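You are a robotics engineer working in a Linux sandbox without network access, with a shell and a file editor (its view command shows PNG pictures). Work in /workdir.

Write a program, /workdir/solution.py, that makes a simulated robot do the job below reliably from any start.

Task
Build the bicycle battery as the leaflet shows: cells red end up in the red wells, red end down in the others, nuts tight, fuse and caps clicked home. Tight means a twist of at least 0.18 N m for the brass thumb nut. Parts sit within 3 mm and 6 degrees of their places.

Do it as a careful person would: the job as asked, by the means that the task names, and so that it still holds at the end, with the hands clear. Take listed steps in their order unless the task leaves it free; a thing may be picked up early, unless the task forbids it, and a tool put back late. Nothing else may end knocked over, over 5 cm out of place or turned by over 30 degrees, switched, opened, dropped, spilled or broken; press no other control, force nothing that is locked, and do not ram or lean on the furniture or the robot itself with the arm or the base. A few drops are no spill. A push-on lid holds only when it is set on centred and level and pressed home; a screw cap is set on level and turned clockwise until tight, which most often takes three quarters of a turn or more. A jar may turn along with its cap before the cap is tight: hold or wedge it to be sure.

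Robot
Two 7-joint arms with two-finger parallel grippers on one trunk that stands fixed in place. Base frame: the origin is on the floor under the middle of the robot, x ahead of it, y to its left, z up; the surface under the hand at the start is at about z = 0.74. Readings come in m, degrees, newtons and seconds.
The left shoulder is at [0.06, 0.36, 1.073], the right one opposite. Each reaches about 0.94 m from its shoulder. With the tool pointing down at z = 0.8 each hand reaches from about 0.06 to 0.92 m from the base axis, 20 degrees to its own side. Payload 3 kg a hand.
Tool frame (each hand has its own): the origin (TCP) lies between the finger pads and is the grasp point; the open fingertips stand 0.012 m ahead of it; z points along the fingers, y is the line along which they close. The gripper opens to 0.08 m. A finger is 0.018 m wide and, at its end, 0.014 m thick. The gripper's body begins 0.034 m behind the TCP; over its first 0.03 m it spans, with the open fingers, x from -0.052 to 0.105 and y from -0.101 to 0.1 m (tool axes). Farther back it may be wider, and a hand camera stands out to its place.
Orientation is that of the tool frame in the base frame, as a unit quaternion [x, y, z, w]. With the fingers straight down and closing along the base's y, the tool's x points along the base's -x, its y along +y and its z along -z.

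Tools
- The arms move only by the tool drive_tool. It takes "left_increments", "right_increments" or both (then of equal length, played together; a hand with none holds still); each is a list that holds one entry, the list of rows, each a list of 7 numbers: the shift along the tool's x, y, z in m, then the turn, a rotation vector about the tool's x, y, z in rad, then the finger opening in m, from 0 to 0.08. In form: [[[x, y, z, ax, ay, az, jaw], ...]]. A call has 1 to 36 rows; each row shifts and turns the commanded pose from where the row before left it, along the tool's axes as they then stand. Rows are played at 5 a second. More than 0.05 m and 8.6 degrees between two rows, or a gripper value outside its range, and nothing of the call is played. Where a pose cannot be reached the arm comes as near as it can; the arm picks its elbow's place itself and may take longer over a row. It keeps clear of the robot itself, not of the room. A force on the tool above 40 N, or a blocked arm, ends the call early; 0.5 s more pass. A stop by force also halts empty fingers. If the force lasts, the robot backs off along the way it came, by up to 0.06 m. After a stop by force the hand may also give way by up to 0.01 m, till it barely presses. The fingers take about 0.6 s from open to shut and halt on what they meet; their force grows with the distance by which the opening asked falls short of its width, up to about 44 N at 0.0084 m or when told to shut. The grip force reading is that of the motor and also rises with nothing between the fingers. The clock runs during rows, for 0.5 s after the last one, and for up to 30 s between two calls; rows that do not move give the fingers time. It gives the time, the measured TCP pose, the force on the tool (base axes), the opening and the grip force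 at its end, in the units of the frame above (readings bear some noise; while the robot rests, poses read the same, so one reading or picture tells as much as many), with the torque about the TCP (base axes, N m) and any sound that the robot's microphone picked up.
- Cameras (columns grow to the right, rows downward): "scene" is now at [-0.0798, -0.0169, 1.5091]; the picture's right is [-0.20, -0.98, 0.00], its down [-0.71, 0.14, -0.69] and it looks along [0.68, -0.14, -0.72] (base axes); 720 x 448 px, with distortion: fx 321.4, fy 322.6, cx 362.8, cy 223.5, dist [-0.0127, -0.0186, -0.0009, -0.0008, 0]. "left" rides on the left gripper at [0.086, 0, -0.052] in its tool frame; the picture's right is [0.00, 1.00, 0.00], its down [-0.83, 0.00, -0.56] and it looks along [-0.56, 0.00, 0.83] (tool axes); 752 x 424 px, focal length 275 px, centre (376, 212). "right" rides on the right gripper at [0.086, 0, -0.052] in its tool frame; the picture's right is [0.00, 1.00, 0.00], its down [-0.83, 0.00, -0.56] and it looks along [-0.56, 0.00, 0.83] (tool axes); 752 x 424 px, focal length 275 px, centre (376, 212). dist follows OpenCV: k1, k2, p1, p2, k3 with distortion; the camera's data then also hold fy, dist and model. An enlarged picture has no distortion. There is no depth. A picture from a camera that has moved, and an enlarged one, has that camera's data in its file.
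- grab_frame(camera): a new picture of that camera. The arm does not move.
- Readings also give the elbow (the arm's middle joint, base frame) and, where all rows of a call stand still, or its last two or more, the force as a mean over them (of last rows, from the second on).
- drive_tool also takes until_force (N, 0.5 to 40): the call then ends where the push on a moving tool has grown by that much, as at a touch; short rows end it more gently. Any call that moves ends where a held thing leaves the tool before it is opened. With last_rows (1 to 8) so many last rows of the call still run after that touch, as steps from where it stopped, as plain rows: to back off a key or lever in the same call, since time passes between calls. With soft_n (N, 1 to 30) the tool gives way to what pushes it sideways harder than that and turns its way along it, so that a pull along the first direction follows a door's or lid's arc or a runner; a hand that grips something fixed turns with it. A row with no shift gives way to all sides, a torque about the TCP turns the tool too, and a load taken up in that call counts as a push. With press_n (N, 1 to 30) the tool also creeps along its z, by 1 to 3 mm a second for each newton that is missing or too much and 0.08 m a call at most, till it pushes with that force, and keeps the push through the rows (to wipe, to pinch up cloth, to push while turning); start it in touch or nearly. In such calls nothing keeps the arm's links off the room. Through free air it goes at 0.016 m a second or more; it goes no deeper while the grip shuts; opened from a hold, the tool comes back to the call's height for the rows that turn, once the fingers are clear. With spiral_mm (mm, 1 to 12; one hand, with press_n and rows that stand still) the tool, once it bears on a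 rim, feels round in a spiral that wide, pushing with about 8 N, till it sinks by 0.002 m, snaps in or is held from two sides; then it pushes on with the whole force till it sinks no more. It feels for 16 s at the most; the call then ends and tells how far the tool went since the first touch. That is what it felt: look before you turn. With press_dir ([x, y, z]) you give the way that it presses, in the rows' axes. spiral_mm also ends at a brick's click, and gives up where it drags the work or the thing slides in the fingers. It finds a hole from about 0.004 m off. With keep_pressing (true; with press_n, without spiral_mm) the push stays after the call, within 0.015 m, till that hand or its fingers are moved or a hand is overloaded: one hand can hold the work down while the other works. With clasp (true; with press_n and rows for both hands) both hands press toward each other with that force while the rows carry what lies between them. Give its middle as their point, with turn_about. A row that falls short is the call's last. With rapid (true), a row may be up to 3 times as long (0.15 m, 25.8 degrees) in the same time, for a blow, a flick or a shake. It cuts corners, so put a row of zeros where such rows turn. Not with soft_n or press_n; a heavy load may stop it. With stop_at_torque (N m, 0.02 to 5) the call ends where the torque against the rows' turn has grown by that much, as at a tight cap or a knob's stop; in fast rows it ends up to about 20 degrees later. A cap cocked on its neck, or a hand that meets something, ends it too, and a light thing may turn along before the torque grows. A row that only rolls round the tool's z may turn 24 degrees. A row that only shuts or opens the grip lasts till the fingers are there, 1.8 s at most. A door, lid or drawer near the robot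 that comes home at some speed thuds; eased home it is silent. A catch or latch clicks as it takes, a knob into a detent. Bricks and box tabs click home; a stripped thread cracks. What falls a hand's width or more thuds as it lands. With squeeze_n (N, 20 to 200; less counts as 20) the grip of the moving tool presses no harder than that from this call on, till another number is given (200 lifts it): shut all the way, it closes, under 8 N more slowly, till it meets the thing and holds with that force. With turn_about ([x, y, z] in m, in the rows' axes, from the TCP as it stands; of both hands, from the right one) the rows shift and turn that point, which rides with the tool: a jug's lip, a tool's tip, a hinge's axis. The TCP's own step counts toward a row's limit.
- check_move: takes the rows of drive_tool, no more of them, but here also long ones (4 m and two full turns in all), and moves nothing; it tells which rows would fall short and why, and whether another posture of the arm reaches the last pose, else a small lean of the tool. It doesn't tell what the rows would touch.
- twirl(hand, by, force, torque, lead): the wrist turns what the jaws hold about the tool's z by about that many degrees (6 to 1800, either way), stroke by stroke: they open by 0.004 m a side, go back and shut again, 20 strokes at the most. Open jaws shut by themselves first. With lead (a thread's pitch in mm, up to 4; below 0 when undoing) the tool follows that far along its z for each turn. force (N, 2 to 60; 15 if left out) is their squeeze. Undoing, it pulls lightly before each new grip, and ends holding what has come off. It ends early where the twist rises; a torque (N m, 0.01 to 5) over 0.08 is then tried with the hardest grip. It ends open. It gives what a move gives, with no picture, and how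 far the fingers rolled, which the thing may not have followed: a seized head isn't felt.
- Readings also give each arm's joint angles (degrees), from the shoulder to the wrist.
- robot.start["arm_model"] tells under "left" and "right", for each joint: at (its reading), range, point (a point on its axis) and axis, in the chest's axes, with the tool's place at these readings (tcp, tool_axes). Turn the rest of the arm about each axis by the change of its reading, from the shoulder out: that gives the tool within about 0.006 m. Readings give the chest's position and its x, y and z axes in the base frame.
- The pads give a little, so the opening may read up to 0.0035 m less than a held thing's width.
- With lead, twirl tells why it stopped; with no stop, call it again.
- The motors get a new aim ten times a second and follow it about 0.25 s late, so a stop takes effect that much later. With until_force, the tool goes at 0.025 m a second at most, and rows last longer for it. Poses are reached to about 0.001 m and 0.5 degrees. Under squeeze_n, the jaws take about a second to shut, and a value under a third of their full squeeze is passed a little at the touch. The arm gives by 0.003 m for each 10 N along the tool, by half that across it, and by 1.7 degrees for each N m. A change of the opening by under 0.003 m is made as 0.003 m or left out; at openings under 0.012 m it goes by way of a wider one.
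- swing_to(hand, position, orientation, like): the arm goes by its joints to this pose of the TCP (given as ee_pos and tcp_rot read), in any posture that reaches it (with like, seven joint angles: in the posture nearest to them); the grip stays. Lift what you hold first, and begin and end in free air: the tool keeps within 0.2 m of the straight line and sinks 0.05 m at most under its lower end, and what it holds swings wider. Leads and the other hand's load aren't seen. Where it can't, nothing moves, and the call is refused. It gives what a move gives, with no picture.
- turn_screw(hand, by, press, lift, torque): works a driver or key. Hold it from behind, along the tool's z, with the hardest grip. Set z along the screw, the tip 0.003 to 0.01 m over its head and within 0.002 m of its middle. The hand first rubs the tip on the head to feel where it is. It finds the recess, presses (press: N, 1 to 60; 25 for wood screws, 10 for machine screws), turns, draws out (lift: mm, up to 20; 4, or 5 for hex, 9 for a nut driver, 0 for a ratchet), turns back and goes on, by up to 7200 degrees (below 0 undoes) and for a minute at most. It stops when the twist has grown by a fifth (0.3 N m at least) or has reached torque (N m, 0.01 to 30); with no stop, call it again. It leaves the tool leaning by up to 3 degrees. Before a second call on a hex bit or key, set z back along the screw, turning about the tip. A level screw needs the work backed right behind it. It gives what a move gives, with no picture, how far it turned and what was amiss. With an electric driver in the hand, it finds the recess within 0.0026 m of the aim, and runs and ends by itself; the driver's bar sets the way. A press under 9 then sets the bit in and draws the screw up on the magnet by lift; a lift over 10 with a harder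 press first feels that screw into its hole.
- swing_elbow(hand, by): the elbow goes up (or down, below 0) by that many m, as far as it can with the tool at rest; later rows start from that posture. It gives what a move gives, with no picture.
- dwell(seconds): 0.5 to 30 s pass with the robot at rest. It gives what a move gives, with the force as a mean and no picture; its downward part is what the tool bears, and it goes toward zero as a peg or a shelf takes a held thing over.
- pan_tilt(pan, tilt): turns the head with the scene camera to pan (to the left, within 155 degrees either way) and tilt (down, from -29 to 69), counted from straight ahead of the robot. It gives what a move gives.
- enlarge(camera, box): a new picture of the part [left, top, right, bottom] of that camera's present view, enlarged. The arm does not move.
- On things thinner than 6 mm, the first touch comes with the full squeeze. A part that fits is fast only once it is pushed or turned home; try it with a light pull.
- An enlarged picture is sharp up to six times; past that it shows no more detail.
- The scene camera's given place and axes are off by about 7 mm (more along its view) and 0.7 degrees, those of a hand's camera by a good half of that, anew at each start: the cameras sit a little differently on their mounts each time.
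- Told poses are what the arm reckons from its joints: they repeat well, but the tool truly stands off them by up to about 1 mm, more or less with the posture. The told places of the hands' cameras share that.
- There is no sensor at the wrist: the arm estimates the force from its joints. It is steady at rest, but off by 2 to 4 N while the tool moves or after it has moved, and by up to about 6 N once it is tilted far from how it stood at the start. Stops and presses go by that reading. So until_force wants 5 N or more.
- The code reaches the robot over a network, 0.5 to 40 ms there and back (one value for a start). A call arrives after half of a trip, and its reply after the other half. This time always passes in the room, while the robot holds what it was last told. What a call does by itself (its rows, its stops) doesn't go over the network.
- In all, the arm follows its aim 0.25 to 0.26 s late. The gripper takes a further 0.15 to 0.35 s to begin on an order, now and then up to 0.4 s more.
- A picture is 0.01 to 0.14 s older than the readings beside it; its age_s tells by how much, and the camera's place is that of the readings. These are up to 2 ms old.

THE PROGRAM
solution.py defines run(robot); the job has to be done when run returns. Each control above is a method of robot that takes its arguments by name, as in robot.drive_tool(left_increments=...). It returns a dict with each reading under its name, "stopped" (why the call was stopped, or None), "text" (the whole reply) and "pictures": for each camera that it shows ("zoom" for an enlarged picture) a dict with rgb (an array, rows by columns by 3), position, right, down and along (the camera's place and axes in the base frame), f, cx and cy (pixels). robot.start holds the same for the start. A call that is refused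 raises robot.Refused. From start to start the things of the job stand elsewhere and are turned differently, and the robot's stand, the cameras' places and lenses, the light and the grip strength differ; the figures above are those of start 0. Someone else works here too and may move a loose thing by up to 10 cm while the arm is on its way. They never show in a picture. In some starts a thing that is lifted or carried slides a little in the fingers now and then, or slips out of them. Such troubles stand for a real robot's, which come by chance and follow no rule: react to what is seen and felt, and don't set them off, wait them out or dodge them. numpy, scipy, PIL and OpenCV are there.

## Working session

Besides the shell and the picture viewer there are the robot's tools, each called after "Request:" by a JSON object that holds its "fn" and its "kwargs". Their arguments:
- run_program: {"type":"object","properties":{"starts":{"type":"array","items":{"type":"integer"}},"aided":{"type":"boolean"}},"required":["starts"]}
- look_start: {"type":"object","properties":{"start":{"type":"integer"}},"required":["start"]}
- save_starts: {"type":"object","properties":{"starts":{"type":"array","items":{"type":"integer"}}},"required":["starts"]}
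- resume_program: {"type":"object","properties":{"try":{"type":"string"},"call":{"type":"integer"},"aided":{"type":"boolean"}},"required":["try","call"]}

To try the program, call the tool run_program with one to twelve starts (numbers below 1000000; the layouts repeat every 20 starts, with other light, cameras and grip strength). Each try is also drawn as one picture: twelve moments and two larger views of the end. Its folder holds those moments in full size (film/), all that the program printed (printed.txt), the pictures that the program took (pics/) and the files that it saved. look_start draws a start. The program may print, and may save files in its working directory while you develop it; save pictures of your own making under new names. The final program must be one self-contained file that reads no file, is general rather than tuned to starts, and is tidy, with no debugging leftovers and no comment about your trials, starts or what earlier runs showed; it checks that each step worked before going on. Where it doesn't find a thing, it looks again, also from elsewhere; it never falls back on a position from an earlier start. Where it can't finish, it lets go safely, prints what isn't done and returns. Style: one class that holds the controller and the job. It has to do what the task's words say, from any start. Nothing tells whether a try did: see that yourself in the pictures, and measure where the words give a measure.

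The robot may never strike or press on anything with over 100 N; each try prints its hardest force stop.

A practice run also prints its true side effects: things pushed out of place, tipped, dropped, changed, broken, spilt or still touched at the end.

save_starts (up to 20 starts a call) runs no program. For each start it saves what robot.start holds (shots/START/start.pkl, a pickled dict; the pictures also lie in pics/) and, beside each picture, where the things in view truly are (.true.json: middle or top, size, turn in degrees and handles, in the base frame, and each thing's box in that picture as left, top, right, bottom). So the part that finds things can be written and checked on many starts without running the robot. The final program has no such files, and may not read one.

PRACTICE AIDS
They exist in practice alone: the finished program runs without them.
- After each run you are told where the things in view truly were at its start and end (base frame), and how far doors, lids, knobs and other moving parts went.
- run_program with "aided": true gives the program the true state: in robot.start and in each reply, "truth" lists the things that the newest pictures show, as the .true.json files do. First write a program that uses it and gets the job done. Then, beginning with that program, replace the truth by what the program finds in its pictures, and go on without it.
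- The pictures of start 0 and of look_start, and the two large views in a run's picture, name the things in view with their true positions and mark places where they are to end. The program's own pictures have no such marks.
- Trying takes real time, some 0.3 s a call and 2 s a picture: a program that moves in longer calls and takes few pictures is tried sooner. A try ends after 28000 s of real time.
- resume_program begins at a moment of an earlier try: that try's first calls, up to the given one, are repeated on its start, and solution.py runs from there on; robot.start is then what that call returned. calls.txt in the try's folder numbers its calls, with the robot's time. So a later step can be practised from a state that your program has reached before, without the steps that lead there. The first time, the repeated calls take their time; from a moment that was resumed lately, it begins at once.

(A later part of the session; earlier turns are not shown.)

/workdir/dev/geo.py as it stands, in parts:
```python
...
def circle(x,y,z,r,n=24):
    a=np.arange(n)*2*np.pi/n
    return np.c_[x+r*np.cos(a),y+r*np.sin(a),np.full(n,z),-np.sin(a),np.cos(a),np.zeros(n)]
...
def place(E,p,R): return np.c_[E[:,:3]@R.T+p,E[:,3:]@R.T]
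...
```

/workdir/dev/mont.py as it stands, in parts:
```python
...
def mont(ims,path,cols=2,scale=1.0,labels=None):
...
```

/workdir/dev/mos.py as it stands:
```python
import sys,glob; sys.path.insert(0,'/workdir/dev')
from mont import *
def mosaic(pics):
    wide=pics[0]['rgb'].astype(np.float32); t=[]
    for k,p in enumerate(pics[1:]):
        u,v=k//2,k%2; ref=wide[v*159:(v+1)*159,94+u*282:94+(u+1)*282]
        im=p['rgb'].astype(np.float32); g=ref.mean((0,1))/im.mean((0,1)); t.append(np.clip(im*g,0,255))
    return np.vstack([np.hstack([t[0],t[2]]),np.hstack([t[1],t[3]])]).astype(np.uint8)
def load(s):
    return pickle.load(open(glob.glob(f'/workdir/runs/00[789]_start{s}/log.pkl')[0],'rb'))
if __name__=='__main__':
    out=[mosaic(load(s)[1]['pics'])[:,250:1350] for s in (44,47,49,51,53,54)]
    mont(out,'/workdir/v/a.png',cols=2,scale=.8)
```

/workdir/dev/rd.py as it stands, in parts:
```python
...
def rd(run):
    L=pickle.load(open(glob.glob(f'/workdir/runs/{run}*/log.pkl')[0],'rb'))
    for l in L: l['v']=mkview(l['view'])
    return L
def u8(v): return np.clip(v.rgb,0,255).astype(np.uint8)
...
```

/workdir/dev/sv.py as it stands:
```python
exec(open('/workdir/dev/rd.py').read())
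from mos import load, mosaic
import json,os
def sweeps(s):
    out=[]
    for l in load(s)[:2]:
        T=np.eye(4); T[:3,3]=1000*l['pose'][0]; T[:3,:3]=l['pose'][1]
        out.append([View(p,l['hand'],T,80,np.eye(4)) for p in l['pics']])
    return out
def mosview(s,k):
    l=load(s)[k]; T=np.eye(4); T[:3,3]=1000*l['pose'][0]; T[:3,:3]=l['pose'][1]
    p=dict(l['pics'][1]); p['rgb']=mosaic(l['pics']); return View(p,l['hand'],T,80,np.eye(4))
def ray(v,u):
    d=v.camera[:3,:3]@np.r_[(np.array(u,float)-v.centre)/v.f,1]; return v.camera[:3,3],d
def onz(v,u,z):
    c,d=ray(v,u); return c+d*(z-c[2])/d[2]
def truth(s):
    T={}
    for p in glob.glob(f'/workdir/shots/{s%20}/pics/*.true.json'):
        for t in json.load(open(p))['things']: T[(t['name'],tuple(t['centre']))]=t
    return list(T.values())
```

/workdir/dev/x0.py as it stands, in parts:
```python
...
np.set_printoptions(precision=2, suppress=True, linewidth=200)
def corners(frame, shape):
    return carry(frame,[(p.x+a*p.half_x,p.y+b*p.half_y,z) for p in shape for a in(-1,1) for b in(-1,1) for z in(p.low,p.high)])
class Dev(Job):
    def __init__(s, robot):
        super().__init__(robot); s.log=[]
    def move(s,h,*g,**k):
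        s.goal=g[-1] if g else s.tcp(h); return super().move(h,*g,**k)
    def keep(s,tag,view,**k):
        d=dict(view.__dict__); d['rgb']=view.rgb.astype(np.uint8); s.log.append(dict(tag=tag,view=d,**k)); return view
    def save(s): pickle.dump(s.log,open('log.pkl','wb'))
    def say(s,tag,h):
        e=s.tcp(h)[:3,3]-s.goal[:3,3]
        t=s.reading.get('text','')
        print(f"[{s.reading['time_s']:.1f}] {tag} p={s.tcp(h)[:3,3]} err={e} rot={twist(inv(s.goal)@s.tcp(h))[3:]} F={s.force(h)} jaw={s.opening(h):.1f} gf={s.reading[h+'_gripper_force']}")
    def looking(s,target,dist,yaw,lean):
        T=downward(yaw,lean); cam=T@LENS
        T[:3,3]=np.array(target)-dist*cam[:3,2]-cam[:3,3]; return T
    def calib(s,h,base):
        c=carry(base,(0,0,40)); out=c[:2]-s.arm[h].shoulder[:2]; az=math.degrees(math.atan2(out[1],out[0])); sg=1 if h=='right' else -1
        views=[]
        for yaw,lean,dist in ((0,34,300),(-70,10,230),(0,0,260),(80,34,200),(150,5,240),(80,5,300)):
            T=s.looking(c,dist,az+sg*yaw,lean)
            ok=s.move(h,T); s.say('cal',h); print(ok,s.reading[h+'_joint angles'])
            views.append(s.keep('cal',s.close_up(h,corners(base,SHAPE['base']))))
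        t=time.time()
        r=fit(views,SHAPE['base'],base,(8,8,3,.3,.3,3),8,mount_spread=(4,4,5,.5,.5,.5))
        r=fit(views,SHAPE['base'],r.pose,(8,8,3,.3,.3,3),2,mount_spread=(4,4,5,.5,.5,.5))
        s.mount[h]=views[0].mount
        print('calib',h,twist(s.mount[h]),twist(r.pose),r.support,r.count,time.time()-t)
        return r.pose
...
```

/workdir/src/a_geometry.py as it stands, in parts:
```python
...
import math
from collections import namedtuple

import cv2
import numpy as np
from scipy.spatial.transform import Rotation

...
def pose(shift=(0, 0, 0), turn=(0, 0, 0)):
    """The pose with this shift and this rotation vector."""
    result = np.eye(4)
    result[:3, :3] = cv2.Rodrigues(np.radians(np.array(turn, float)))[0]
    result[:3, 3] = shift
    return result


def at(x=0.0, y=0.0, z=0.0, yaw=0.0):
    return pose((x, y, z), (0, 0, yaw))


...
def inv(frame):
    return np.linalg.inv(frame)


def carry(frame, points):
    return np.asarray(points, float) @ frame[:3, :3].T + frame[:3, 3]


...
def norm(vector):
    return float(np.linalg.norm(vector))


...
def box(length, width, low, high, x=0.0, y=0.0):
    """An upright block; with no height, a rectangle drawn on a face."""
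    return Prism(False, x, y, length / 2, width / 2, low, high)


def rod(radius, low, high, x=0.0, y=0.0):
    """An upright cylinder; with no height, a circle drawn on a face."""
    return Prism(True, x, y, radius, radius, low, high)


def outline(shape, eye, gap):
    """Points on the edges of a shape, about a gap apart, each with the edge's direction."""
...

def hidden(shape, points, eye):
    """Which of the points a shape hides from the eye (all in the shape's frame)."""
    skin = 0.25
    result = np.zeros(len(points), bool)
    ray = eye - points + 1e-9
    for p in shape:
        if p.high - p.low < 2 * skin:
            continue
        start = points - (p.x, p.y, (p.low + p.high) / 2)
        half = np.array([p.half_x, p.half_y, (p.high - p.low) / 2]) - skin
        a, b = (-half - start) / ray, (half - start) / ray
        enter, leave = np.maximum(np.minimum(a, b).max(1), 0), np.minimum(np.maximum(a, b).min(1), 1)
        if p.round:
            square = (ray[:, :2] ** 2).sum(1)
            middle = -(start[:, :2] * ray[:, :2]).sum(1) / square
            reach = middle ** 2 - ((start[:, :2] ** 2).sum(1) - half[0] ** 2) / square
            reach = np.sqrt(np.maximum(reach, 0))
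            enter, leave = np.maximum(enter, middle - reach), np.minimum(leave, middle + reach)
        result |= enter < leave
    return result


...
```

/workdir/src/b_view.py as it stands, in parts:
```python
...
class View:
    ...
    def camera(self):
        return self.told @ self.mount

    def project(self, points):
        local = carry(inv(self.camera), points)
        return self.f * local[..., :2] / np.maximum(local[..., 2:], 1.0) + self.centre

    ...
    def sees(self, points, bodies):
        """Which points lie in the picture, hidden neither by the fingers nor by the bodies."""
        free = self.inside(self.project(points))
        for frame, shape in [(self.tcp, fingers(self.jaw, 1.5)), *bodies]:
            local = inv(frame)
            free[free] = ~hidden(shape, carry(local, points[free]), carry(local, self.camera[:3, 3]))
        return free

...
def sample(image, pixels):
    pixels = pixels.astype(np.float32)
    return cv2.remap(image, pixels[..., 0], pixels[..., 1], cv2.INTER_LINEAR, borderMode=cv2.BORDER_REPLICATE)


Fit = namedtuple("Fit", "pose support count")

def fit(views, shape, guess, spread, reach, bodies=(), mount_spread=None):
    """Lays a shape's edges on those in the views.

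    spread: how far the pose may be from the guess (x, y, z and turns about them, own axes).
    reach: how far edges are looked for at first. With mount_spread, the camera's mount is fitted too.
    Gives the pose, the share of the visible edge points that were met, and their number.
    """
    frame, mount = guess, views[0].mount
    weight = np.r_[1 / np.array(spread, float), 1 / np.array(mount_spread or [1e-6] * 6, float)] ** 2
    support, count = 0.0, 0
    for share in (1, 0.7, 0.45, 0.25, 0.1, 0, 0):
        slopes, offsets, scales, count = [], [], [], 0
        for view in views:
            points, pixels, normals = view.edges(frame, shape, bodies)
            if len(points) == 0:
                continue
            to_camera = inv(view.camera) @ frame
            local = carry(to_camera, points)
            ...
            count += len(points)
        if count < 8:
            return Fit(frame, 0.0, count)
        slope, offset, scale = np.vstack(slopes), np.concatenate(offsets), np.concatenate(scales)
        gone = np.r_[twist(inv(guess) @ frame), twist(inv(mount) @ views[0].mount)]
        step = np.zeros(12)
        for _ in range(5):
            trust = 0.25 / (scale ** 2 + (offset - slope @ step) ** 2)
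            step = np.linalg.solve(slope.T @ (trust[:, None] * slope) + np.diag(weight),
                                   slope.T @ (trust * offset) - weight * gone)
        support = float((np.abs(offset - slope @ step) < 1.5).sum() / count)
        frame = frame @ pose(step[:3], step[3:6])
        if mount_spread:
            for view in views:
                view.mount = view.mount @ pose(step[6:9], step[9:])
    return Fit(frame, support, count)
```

View /workdir/v/a.png

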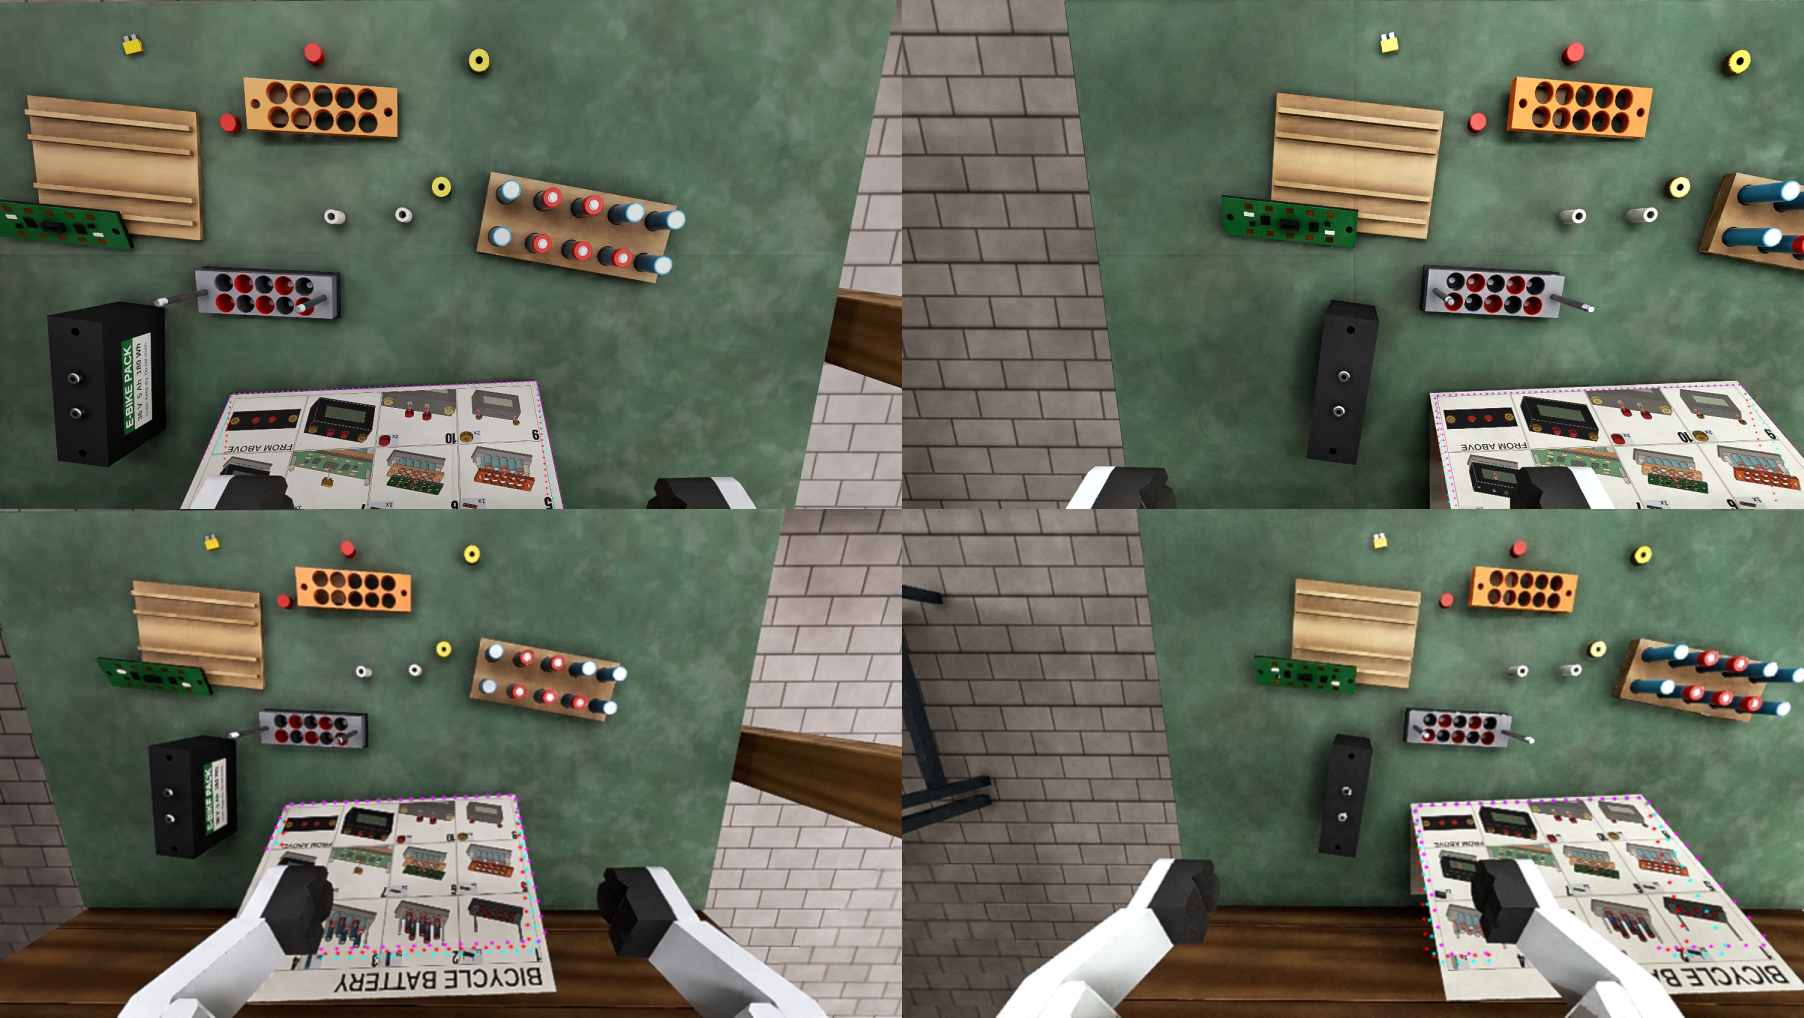

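```bash
cd /workdir; cat > /tmp/a.py <<'E'
exec(open('/workdir/dev/sv.py').read())
out=[]
for s in range(40,60):
    T=truth(s)
    v=mosview(s,0)
    cells=[t for t in T if t['name']=='lithium cell']
    if not cells: continue
    c=np.mean([t['centre'] for t in cells],0)*1000; u=v.project(c[None])[0].astype(int)
    out.append(cv2.resize(u8(v)[max(0,u[1]-90):u[1]+90,u[0]-130:u[0]+130],None,fx=1.5,fy=1.5,interpolation=cv2.INTER_CUBIC))
mont(out[:15],'v/a.png',cols=5)
L=rd('011'); print([l['tag'] for l in L])
L=rd('012'); print([l['tag'] for l in L])
E
python3 /tmp/a.py
```

```text
['fuse', 'fuse', 'fuse', 'fuse', 'block', 'block', 'cap', 'cap', 'cap', 'nut', 'nut', 'nut', 'spacer', 'spacer', 'spacer', 'cell', 'cell', 'cell', 'stud', 'stud', 'stud', 'cover', 'cover', 'cover', 'board', 'board', 'board']
['hover spacer', 'held spacer', 'peek', 'above', 'hover spacer', 'held spacer', 'peek', 'above', 'wide', 'hover holder', 'held holder', 'peek', 'above', 'after', 'hover board', 'held board', 'peek', 'above', 'after']
```

View /workdir/v/a.png

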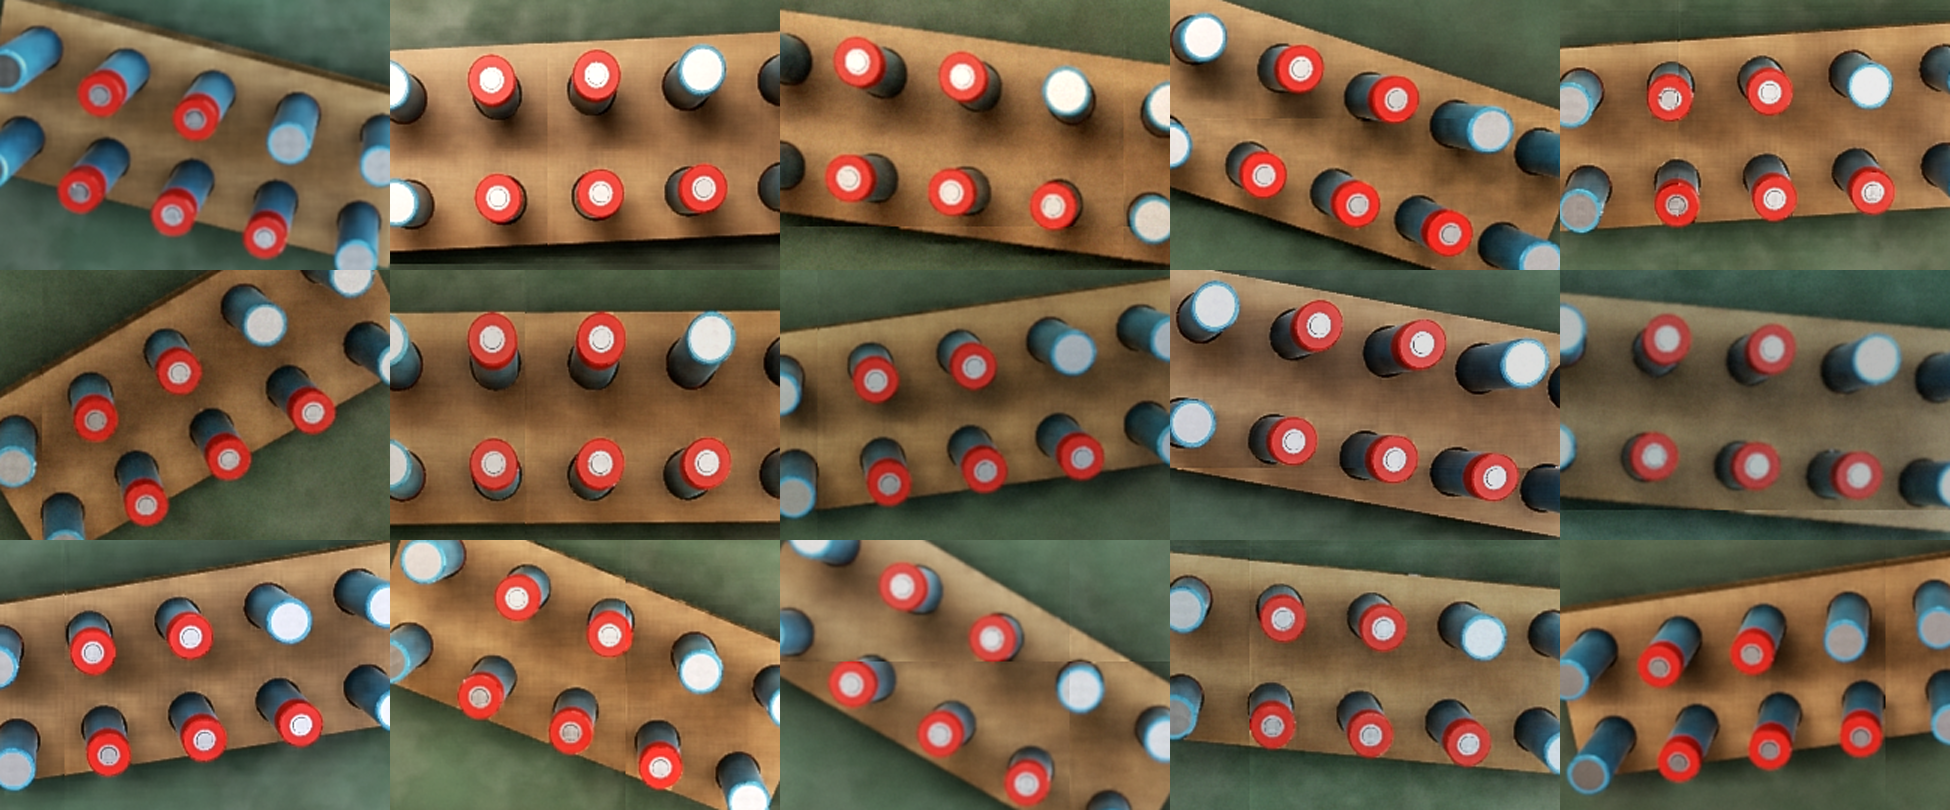

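```bash
cd /workdir; cp -r src dev/src_old; python3 - <<'E'
import re
p='src/a_geometry.py'; s=open(p).read()
a=s.index('def hidden('); 
s=s[:a]+'''def corners(frame, shape):
    """The corners of the blocks that enclose a shape's prisms."""
    return carry(frame, [(p.x + a * p.half_x, p.y + b * p.half_y, z)
                         for p in shape for a in (-1, 1) for b in (-1, 1) for z in (p.low, p.high)])


def cut(frame, shape, starts, ends, skin=0.0):
    """For straight lines, the share of the way at which each last leaves a shape; 0 if it misses."""
    starts = carry(inv(frame), starts)
    ray = carry(inv(frame), ends) - starts + 1e-9
    result = np.zeros(len(starts))
    for p in shape:
        if p.high - p.low <= 2 * skin:
            continue
        start = starts - (p.x, p.y, (p.low + p.high) / 2)
        half = np.array([p.half_x, p.half_y, (p.high - p.low) / 2]) - skin
        a, b = (-half - start) / ray, (half - start) / ray
        enter, leave = np.maximum(np.minimum(a, b).max(1), 0), np.minimum(np.maximum(a, b).min(1), 1)
        if p.round:
            square = (ray[:, :2] ** 2).sum(1)
            middle = -(start[:, :2] * ray[:, :2]).sum(1) / square
            reach = middle ** 2 - ((start[:, :2] ** 2).sum(1) - half[0] ** 2) / square
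            reach = np.sqrt(np.maximum(reach, 0))
            enter, leave = np.maximum(enter, middle - reach), np.minimum(leave, middle + reach)
        result = np.maximum(result, np.where(enter < leave, leave, 0))
    return result


'''
open(p,'w').write(s)
p='src/b_view.py'; s=open(p).read()
s=s.replace('''            local = inv(frame)
            free[free] = ~hidden(shape, carry(local, points[free]), carry(local, self.camera[:3, 3]))
''','''            free[free] = cut(frame, shape, points[free], self.camera[:3, 3], 0.25) == 0
''')
s=s.replace('''def fit(views, shape, guess, spread, reach, bodies=(), mount_spread=None):''','''def fit(views, shape, guess, spread, reach, bodies=(), axes=np.eye(4), mount_spread=None):''')
s=s.replace('''(x, y, z and turns about them, own axes).''','''(along the x, y, z of axes, and about them).''')
s=s.replace('''    weight = np.r_[1 / np.array(spread, float), 1 / np.array(mount_spread or [1e-6] * 6, float)] ** 2
''','''    turn = axes[:3, :3].T @ guess[:3, :3]
    weight = block_diag(turn, turn, np.eye(6)) / np.r_[spread, mount_spread or [1e-6] * 6][:, None]
    weight = weight.T @ weight
''').replace('+ np.diag(weight),','+ weight,').replace('- weight * gone)','- weight @ gone)')
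open(p,'w').write(s)
p='src/a_geometry.py'; s=open(p).read()
s=s.replace('from scipy.spatial','from scipy.linalg import block_diag\nfrom scipy.spatial'); open(p,'w').write(s)
E
cat > src/c_parts.py <<'E'
# ---------------------------------------------------------------------------- the hand, the parts

HANDS = ("left", "right")
LENS = np.array([[0, -0.8290, -0.5592, 86], [1, 0, 0, 0], [0, -0.5592, 0.8290, -52], [0, 0, 0, 1]])
LENS_F, LENS_SIZE = 275.0, np.array([752, 424])


def fingers(jaw, margin=0.0):
    """The two fingers in the tool frame."""
    return [box(width + 2 * margin, thick + 2 * margin, low, high + margin, y=side * (jaw + thick) / 2)
            for side in (-1, 1) for width, thick, low, high in ((18, 14, -8, 12), (21, 26, -40, -8))]


TABLE = 740.0
PITCH, STUD_X, POST_X = 25.0, 74.0, 21.0
WELLS = [(PITCH * (a - 2), PITCH * (b - 0.5), (a + b) % 2 == 0) for a in range(5) for b in range(2)]
ENDS = (-1, 1)

SHAPE = {
    "leaflet": [box(431, 322, -2, 0, y=161)],
    "base": [box(176, 59, 0, 7.8), box(169.3, 52.7, 7.8, 30)]
            + [rod(r, low, high, e * STUD_X) for e in ENDS for r, low, high in ((3.95, 30, 120.8), (3.05, 122, 122))]
            + [rod(11.8 if red else 11.45, 30, 30, x, y) for x, y, red in WELLS],
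    "cell": [rod(10.5, 0.8, 68.4), rod(8.45, -0.1, -0.1), rod(5.3, 69.3, 69.3)],
    "spacer": [rod(8, 0, 36), rod(4.5, 0, 0), rod(4.5, 36, 36)],
    "holder": [box(169.3, 52.6, 0, 12)] + [rod(5.2, 12, 12, e * STUD_X) for e in ENDS]
              + [rod(11.7, 12, 12, x, y) for x, y, _ in WELLS],
    "board": [box(166, 48, 0, 8), box(24, 10, 8, 16), box(16, 3.3, 16, 16)]
             + [rod(4.5, 8, 8, e * STUD_X) for e in ENDS]
             + [box(10.3, 7.4, 8.2, 8.2, PITCH * k, e * 16.5) for k in range(-2, 3) for e in ENDS],
    "cover": [box(176, 59.6, 0, 107)] + [rod(4.4, 107, 107, e * STUD_X) for e in ENDS]
             + [rod(r, low, high, e * POST_X) for e in ENDS
                for r, low, high in ((6.35, 107, 113), (5.6, 114, 114), (2.6, 114, 114))],
    "nut": [rod(11.7, 0, 11.8), rod(4.3, -0.2, -0.2), rod(4.3, 12, 12)],
    "cap": [rod(9.8, 0, 13.2), rod(9, 14, 14)],
    "fuse": [box(18.9, 5.2, 6.6, 19)] + [box(5.4, 0.8, 0, 6.6, e * 4.6) for e in ENDS],
}

# Hue, saturation and brightness, with the table's green brought to TABLE_COLOUR.
TABLE_COLOUR = np.array([88, 118, 94])
COLOURS = {
    "table": (80, 175, 0.12, 0.45, 0.17, 0.75),
    "red": (-25, 14, 0.42, 1, 0.2, 9),
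    "orange": (12, 40, 0.58, 1, 0.3, 9),
    "wood": (15, 48, 0.27, 0.66, 0.3, 9),
    "yellow": (36, 72, 0.25, 1, 0.3, 9),
    "green": (115, 165, 0.45, 1, 0.12, 9),
    "blue": (178, 225, 0.28, 1, 0.15, 9),
    "white": (-60, 300, 0, 0.25, 0.55, 9),
    "grey": (-60, 300, 0, 0.22, 0.25, 0.85),
    "dark": (-60, 300, 0, 1, 0, 0.3),
}


def ring(radius, z, colours, count=8):
    angles = np.linspace(0, 2 * math.pi, count, endpoint=False)
    return [(radius * math.cos(a), radius * math.sin(a), z, colours) for a in angles]


def grid(xs, ys, z, colours):
    return [(x, y, z, colours) for x in xs for y in ys]


def border(x, y, z, colours):
    """Spots along the sides of a rectangle with these half sizes."""
    return (grid(np.linspace(-x, x, 7)[1:-1], (-y, y), z, colours)
            + grid((-x, x), np.linspace(-y, y, 5)[1:-1], z, colours))


# A way in which a thing may be found: its pose over a point of the table, the spots of colour that
# it shows (after "no": that it must not show), the turns to try and how uncertain its pose is.
Look = namedtuple("Look", "kind rest spots yaws spread")
SIDEWAYS, INVERTED = pose(turn=(90, 0, 0)), pose(turn=(180, 0, 0))
LEVEL, LOOSE = (6, 6, 1, 0.1, 0.1, 4), (8, 8, 10, 12, 12, 4)
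HALF_TURN, FULL_TURN = range(0, 180, 4), range(0, 360, 15)
LOOKS = [
    Look("leaflet", pose(turn=(57, 0, 0)), grid(range(-200, 201, 25), (6, 45, 85), 0, "white grey")
         + grid(range(-200, 201, 50), [-12], 0, "no white") + grid((-228, 228), (10, 50, 90), 0, "no white"),
         range(-130, -49, 3), (15, 15, 1, 2, 2, 4)),
    Look("base", at(), border(80, 25, 30, "grey white") + grid((-68, 68), (-15, 15), 30, "grey white")
         + [(x, y + e * 7, 30, "red" if red else "dark grey") for x, y, red in WELLS for e in ENDS],
         range(0, 360, 4), LEVEL),
    Look("cover", at(), border(82, 24, 107, "dark") + grid((-45, 0, 45), [0], 107, "dark")
         + border(95, 37, 107, "no dark") + grid((-POST_X, POST_X), (-4, 4), 114, "grey white"), HALF_TURN, LEVEL),
    Look("holder", at(z=12), grid((-80, -68, 68, 80), (-18, -9, 9, 18), 12, "orange wood")
         + grid((-37.5, -12.5, 12.5, 37.5), (-23, 0, 23), 12, "orange")
         + grid((-STUD_X, STUD_X), [0], 12, "no orange") + border(91, 33, 12, "no orange"), HALF_TURN, LOOSE),
    Look("board", at(z=12), grid((-78, -63, 63, 78), (-18, -9, 9, 18), 8, "green")
         + grid((-37.5, -12.5, 12.5, 37.5), (-17, 17), 8, "green") + grid((-8, 0, 8), [0], 16, "dark")
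         + border(90, 31, 8, "no green"), HALF_TURN, LOOSE),
    Look("cell", at(z=5), ring(8, 69, "red") + ring(2, 69, "white grey dark", 4) + ring(14, 69, "no red"), [0],
         (6, 6, 3, 0.1, 0.1, 1)),
    Look("cell", at(z=75) @ INVERTED, ring(9.7, 0, "blue") + ring(5, 0, "white grey") + ring(0, 0, "no dark", 4)
         + ring(14, 0, "no white"), [0], (6, 6, 3, 0.1, 0.1, 1)),
    Look("cap", at(), ring(7, 14, "red") + ring(0, 14, "red", 4) + ring(14, 14, "no red"), [0], LEVEL),
    Look("spacer", at(), ring(6.3, 36, "white") + ring(1, 36, "no white", 4) + ring(12, 36, "no white"), [0], LEVEL),
    Look("nut", at(), ring(8, 12, "yellow white wood") + ring(1, 12, "dark table", 4)
         + ring(16, 12, "no yellow white wood"), [0], LEVEL),
    Look("fuse", at(z=2.6) @ SIDEWAYS @ at(z=-12.8), [(x, 2.6, z, "yellow") for x in (-6, 0, 6) for z in (9.5, 16)]
         + [(x, 0, 3.5, "white grey") for x in (-4.6, 4.6)]
         + [(x, 2.6, z, "no yellow") for x, z in ((-14, 13), (14, 13), (-5, 23), (5, 23), (0, 2))], FULL_TURN,
         (6, 6, 1, 0.1, 0.1, 10)),
    Look("fuse", at(z=8.4), grid((-7, -3.5, 0, 3.5, 7), [0], 19, "yellow")
         + grid((-16, 16), (-8, 0, 8), -1 + 7.6, "wood") + border(13, 7, 19, "no yellow"), FULL_TURN[:12],
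         (6, 6, 2, 2, 2, 10)),
]


E
cat > src/c_survey.py <<'E'
# ------------------------------------------------------------------------------ finding the parts

CELL, MAP_CORNER, MAP_SIZE = 2.0, np.array([100.0, -760.0]), (500, 760)


class Thing:
    """A thing of the job, where it was last seen."""

    def __init__(self, kind, frame):
        self.kind, self.pose, self.shape = kind, frame, SHAPE[kind]

    @property
    def middle(self):
        return corners(self.pose, self.shape[:1]).mean(0)


class TopView:
    """The colours in the pictures of one camera pose, laid out as a map of the table."""

    def __init__(self, views):
        self.views, self.layers = views, {}
        self.labels = [self.label(view.rgb) for view in views]
        for view, labels in zip(views, self.labels):
            self.blot(view, labels, view.tcp, fingers(view.jaw, 3))

    @staticmethod
    def label(rgb):
        """For each pixel one bit for each of the COLOURS that it may have."""
        some = rgb[::4, ::4].reshape(-1, 3)
        green = some[some[:, 1] > 1.08 * np.maximum(some[:, 0], some[:, 2]) + 2]
        if len(green) > 0.03 * len(some):
            rgb = rgb * (TABLE_COLOUR / np.median(green, 0)).astype(np.float32)
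        hsv = cv2.cvtColor(rgb / 255, cv2.COLOR_RGB2HSV)
        hsv[..., 0] = (hsv[..., 0] + 60) % 360 - 60
        labels = np.zeros(rgb.shape[:2], np.uint16)
        for bit, limits in enumerate(COLOURS.values()):
            labels[cv2.inRange(hsv, limits[::2], limits[1::2]) > 0] |= 1 << bit
        return labels

    @staticmethod
    def blot(view, labels, frame, shape):
        for prism in shape:
            if prism.high > prism.low:
                pixels = view.project(carry(frame, outline([prism], np.zeros(3), 40)[0] if prism.round
                                            else corners(at(), [prism])))
                hull = cv2.convexHull(np.clip(pixels, -9999, 9999).astype(np.int32))
                cv2.fillConvexPoly(labels, hull, 0)
                cv2.polylines(labels, [hull], True, 0, 3)

    def remove(self, thing):
        """Takes a thing out of the map, so that nothing else is found in its place."""
        for view, labels in zip(self.views, self.labels):
            self.blot(view, labels, thing.pose, thing.shape)
        self.layers = {}

    def shows(self, z, colours):
        """The map of where things at this height have one of the colours."""
        z = 2 * round(z / 2)
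        if z not in self.layers:
            self.layers[z] = np.zeros(MAP_SIZE, np.uint16)
            square = np.float32([[0, 0], [50, 0], [50, 50], [0, 50]])
            plane = np.array([[0, CELL, MAP_CORNER[0]], [CELL, 0, MAP_CORNER[1]], [0, 0, z], [0, 0, 1]])
            for view, labels in zip(self.views, self.labels):
                lens = np.array([[view.f, 0, view.centre[0]], [0, view.f, view.centre[1]], [0, 0, 1]])
                cv2.warpPerspective(labels, lens @ inv(view.camera)[:3] @ plane, MAP_SIZE[::-1], self.layers[z],
                                    cv2.INTER_NEAREST | cv2.WARP_INVERSE_MAP, cv2.BORDER_TRANSPARENT)
        bits = sum(1 << bit for bit, name in enumerate(COLOURS) if name in colours.split())
        return (self.layers[z] & bits > 0).astype(np.uint8)

    def matches(self, look, least=0.45):
        """The poses in which the colours fit a look best, each with its score."""
        colours = [spot[3] for spot in look.spots]
        points = carry(look.rest, [spot[:3] for spot in look.spots])
        pad = int(np.linalg.norm(points[:, :2], axis=1).max() / CELL) + 2
        maps = {(z, c): np.pad(self.shows(TABLE + z, c), pad) for z, c in set(zip(points[:, 2], colours))}
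        worth = [-1 if c.startswith("no") else 2 for c in colours]
        best, turns = np.zeros(MAP_SIZE, np.float32), np.zeros(MAP_SIZE)
        for yaw in look.yaws:
            score = np.zeros(MAP_SIZE, np.int16)
            for (x, y, z), c, w in zip(carry(at(yaw=yaw), points), colours, worth):
                i, j = pad + round(x / CELL), pad + round(y / CELL)
                score += w * maps[z, c][i:i + MAP_SIZE[0], j:j + MAP_SIZE[1]].view(np.int8)
            score = cv2.GaussianBlur(score.astype(np.float32), (3, 3), 0.6) / (2 * worth.count(2))
            turns[score > best] = yaw
            best = np.maximum(best, score)
        while best.max() > least:
            i, j = np.unravel_index(best.argmax(), MAP_SIZE)
            yield float(best[i, j]), at(*(MAP_CORNER + CELL * np.array([i, j])), TABLE, turns[i, j]) @ look.rest
            cv2.circle(best, (int(j), int(i)), max(6, pad // 2), 0, -1)


E
cat > /tmp/a.py <<'E'
exec(open('/workdir/dev/sv.py').read())
PAL=dict(table=(40,90,40),grey=(128,128,128),dark=(0,0,60),white=(255,255,255),wood=(160,120,70),yellow=(255,255,0),orange=(255,128,0),red=(255,0,0),green=(0,220,0),blue=(0,128,255))
def paint(tv,z=750):
    im=np.zeros(MAP_SIZE+(3,),np.uint8); im[:]=(90,0,90)
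    for k,c in PAL.items(): im[tv.shows(z,k)>0]=c
    return im
out=[]
for s in map(int,sys.argv[1:]):
    for k,vs in enumerate(sweeps(s)):
        im=paint(TopView(vs))[50:420]; out.append(im[:,250:660] if k==0 else im[:,80:490])
mont(out,'v/a.png',cols=4,scale=1.2)
E
cp /tmp/a.py dev/paint.py; python3 /tmp/a.py 40 41 42 43 44 45 46 47
```

```text
(no output)
```

View /workdir/v/a.png

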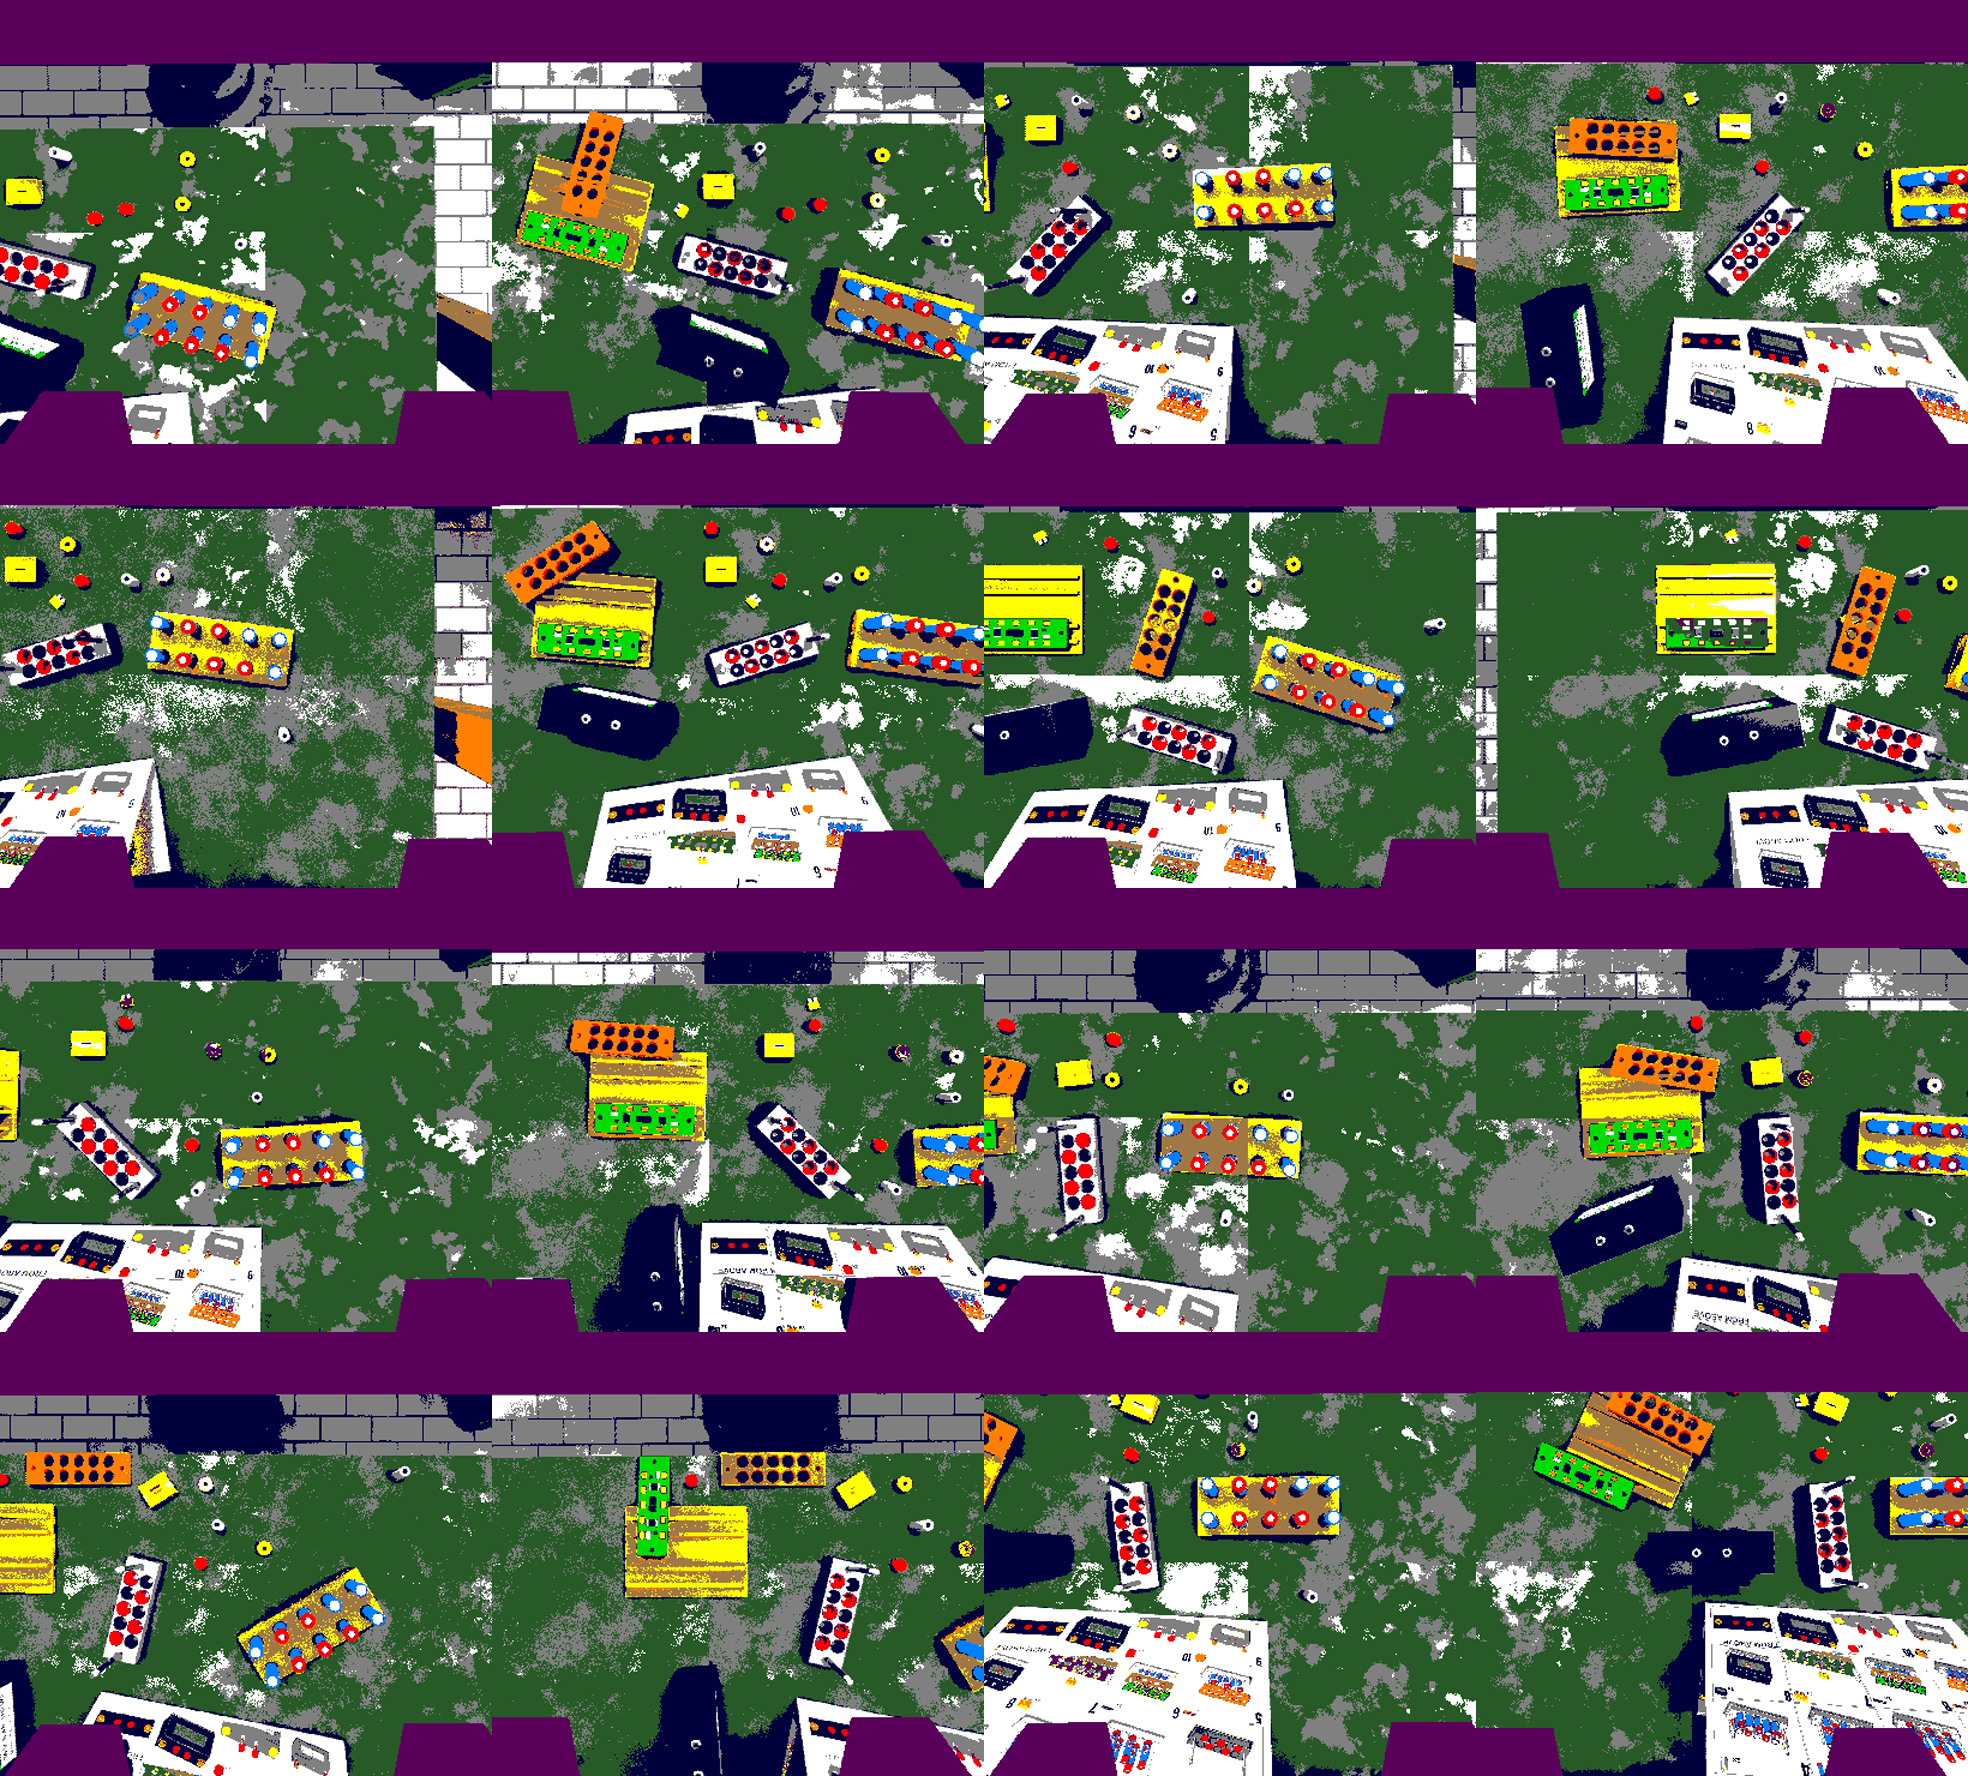

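```bash
cd /workdir; python3 - <<'E'
p='src/c_survey.py'; s=open(p).read()
a=s.index('        self.labels = [self.label'); b=s.index('    @staticmethod\n    def blot')
s=s[:a]+'''        wide = views[0]
        some = wide.rgb[::4, ::4].reshape(-1, 3)
        green = some[some[:, 1] > 1.08 * np.maximum(some[:, 0], some[:, 2]) + 2]
        balance = TABLE_COLOUR / np.median(green, 0) if len(green) > 100 else 1.0
        self.labels = []
        for view in views:
            pixels = np.mgrid[4:view.rgb.shape[0]:8, 4:view.rgb.shape[1]:8][::-1].transpose(1, 2, 0)
            same = sample(wide.rgb, (pixels - view.centre) * wide.f / view.f + wide.centre)
            exposure = np.median(same, (0, 1)) / np.maximum(np.median(sample(view.rgb, pixels), (0, 1)), 1)
            self.labels.append(self.label(view.rgb * np.float32(balance * exposure)))
            self.blot(view, self.labels[-1], view.tcp, fingers(view.jaw, 3))

    @staticmethod
    def label(rgb):
        """For each pixel one bit for each of the COLOURS that it may have."""
        hsv = cv2.cvtColor(cv2.GaussianBlur(rgb, (3, 3), 0.7) / 255, cv2.COLOR_RGB2HSV)
        hsv[..., 0] = (hsv[..., 0] + 60) % 360 - 60
        labels = np.zeros(rgb.shape[:2], np.uint16)
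        for bit, (name, limits) in enumerate(COLOURS.items()):
            inside = cv2.inRange(hsv, limits[::2], limits[1::2]) > 0
            labels[inside & (labels & 1 == 0) if name in ("white", "grey") else inside] |= 1 << bit
        return labels

'''+s[b:]
s=s.rstrip()+'''

    def find(self, look, most):
        """Up to so many things of a look; each is confirmed by its edges and leaves the map."""
        things = []
        for _, guess in islice(self.matches(look), most + 4):
            if len(things) < most:
                found = locate(self.views[1:] or self.views, look, guess)
                if found.support < 0.5 and len(self.views) > 1:
                    found = locate(self.views[:1], look, guess)
                if found.support > 0.5 and all(norm((t.pose - found.pose)[:3, 3]) > 15 for t in things):
                    things.append(Thing(look.kind, found.pose))
        for thing in things:
            self.remove(thing)
        return things


def locate(views, look, guess):
    """Fits a thing near a guess; one that may lie askew is tried at several slants."""
    slants = [(0, 0), (22, 0), (-22, 0), (0, 9), (0, -9)] if look.spread is LOOSE else [(0, 0)]
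    best = Fit(guess, 0.0, 0)
    for slant in slants:
        if best.support < 0.8:
            start = guess @ pose(turn=(*slant, 0))
            found = fit(views, SHAPE[look.kind], start, look.spread, look.spread[0] * 0.7)
            best = max(best, found, key=lambda f: f.support)
    return best


'''
open(p,'w').write(s)
p='src/a_geometry.py'; s=open(p).read()
s=s.replace('from collections import namedtuple\n','from collections import namedtuple\nfrom itertools import islice\n'); open(p,'w').write(s)
p='src/c_parts.py'; s=open(p).read()
a=s.index('COLOURS = {'); b=s.index('def ring')
s=s[:a]+'''COLOURS = {
    "table": (85, 175, 0.08, 0.45, 0.15, 0.75),
    "red": (-25, 14, 0.42, 1, 0.2, 9),
    "orange": (12, 42, 0.58, 1, 0.3, 9),
    "wood": (15, 50, 0.25, 0.7, 0.3, 9),
    "brass": (15, 75, 0.15, 1, 0.1, 9),
    "yellow": (45, 75, 0.3, 1, 0.3, 9),
    "green": (115, 165, 0.45, 1, 0.12, 9),
    "blue": (178, 225, 0.28, 1, 0.15, 9),
    "white": (-60, 300, 0, 0.28, 0.55, 9),
    "grey": (-60, 300, 0, 0.25, 0.22, 0.85),
    "dark": (-60, 300, 0, 1, 0, 0.27),
}


'''+s[b:]
s=s.replace('"yellow white wood"','"brass white"').replace('"no yellow white wood"','"no brass white"')
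open(p,'w').write(s)
E
cat > dev/fd.py <<'E'
exec(open('/workdir/dev/sv.py').read())
import time
MOST=dict(leaflet=1,base=1,cover=1,holder=1,board=1,cell=5,cap=2,spacer=2,nut=2,fuse=1)
SS=list(map(int,sys.argv[1:])) or list(range(40,60))
R={}
for s in SS:
    for k,vs in enumerate(sweeps(s)):
        t=time.time(); tv=TopView(vs); line=''; res=[]
        for li,look in enumerate(LOOKS):
            things=[]; txt=[]
            for sc,g in islice(tv.matches(look,.4),MOST[look.kind]+2):
                f=locate(vs[1:],look,g)
                if f.support<.5: f=max(f,locate(vs[:1],look,g),key=lambda f:f.support)
                ok=f.support>.5 and len(things)<MOST[look.kind]
                txt.append(f"{sc*100:.0f}/{f.support*100:.0f}"+('' if ok else 'x')); res.append((li,sc,g,f,ok))
                if ok: things.append(Thing(look.kind,f.pose))
            for th in things: tv.remove(th)
            line+=f" {look.kind[:3].upper()} "+' '.join(txt)
        print(s,'LR'[k],f'{time.time()-t:.1f}',line,flush=True); R[s,k]=[(a,b,c,tuple(d),e) for a,b,c,d,e in res]
pickle.dump(R,open('/tmp/fd%d.pkl'%SS[0],'wb'))
E
export OMP_NUM_THREADS=1 OPENBLAS_NUM_THREADS=1; python3 dev/fd.py 40 41 42 43 44 > /tmp/o1 & python3 dev/fd.py 45 46 47 48 49 >/tmp/o2; wait; cat /tmp/o1 /tmp/o2
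```

```text
Traceback (most recent call last):
  File "/workdir/dev/fd.py", line 11, in <module>
    for sc,g in islice(tv.matches(look,.4),MOST[look.kind]+2):
                ~~~~~~^^^^^^^^^^^^^^^^^^^^^^^^^^^^^^^^^^^^^^^
  File "<string>", line 451, in matches
KeyError: (np.float64(5.032023407672542), 'white grey')
Traceback (most recent call last):
  File "/workdir/dev/fd.py", line 11, in <module>
    for sc,g in islice(tv.matches(look,.4),MOST[look.kind]+2):
                ~~~~~~^^^^^^^^^^^^^^^^^^^^^^^^^^^^^^^^^^^^^^^
  File "<string>", line 451, in matches
KeyError: (np.float64(5.032023407672542), 'white grey')
```

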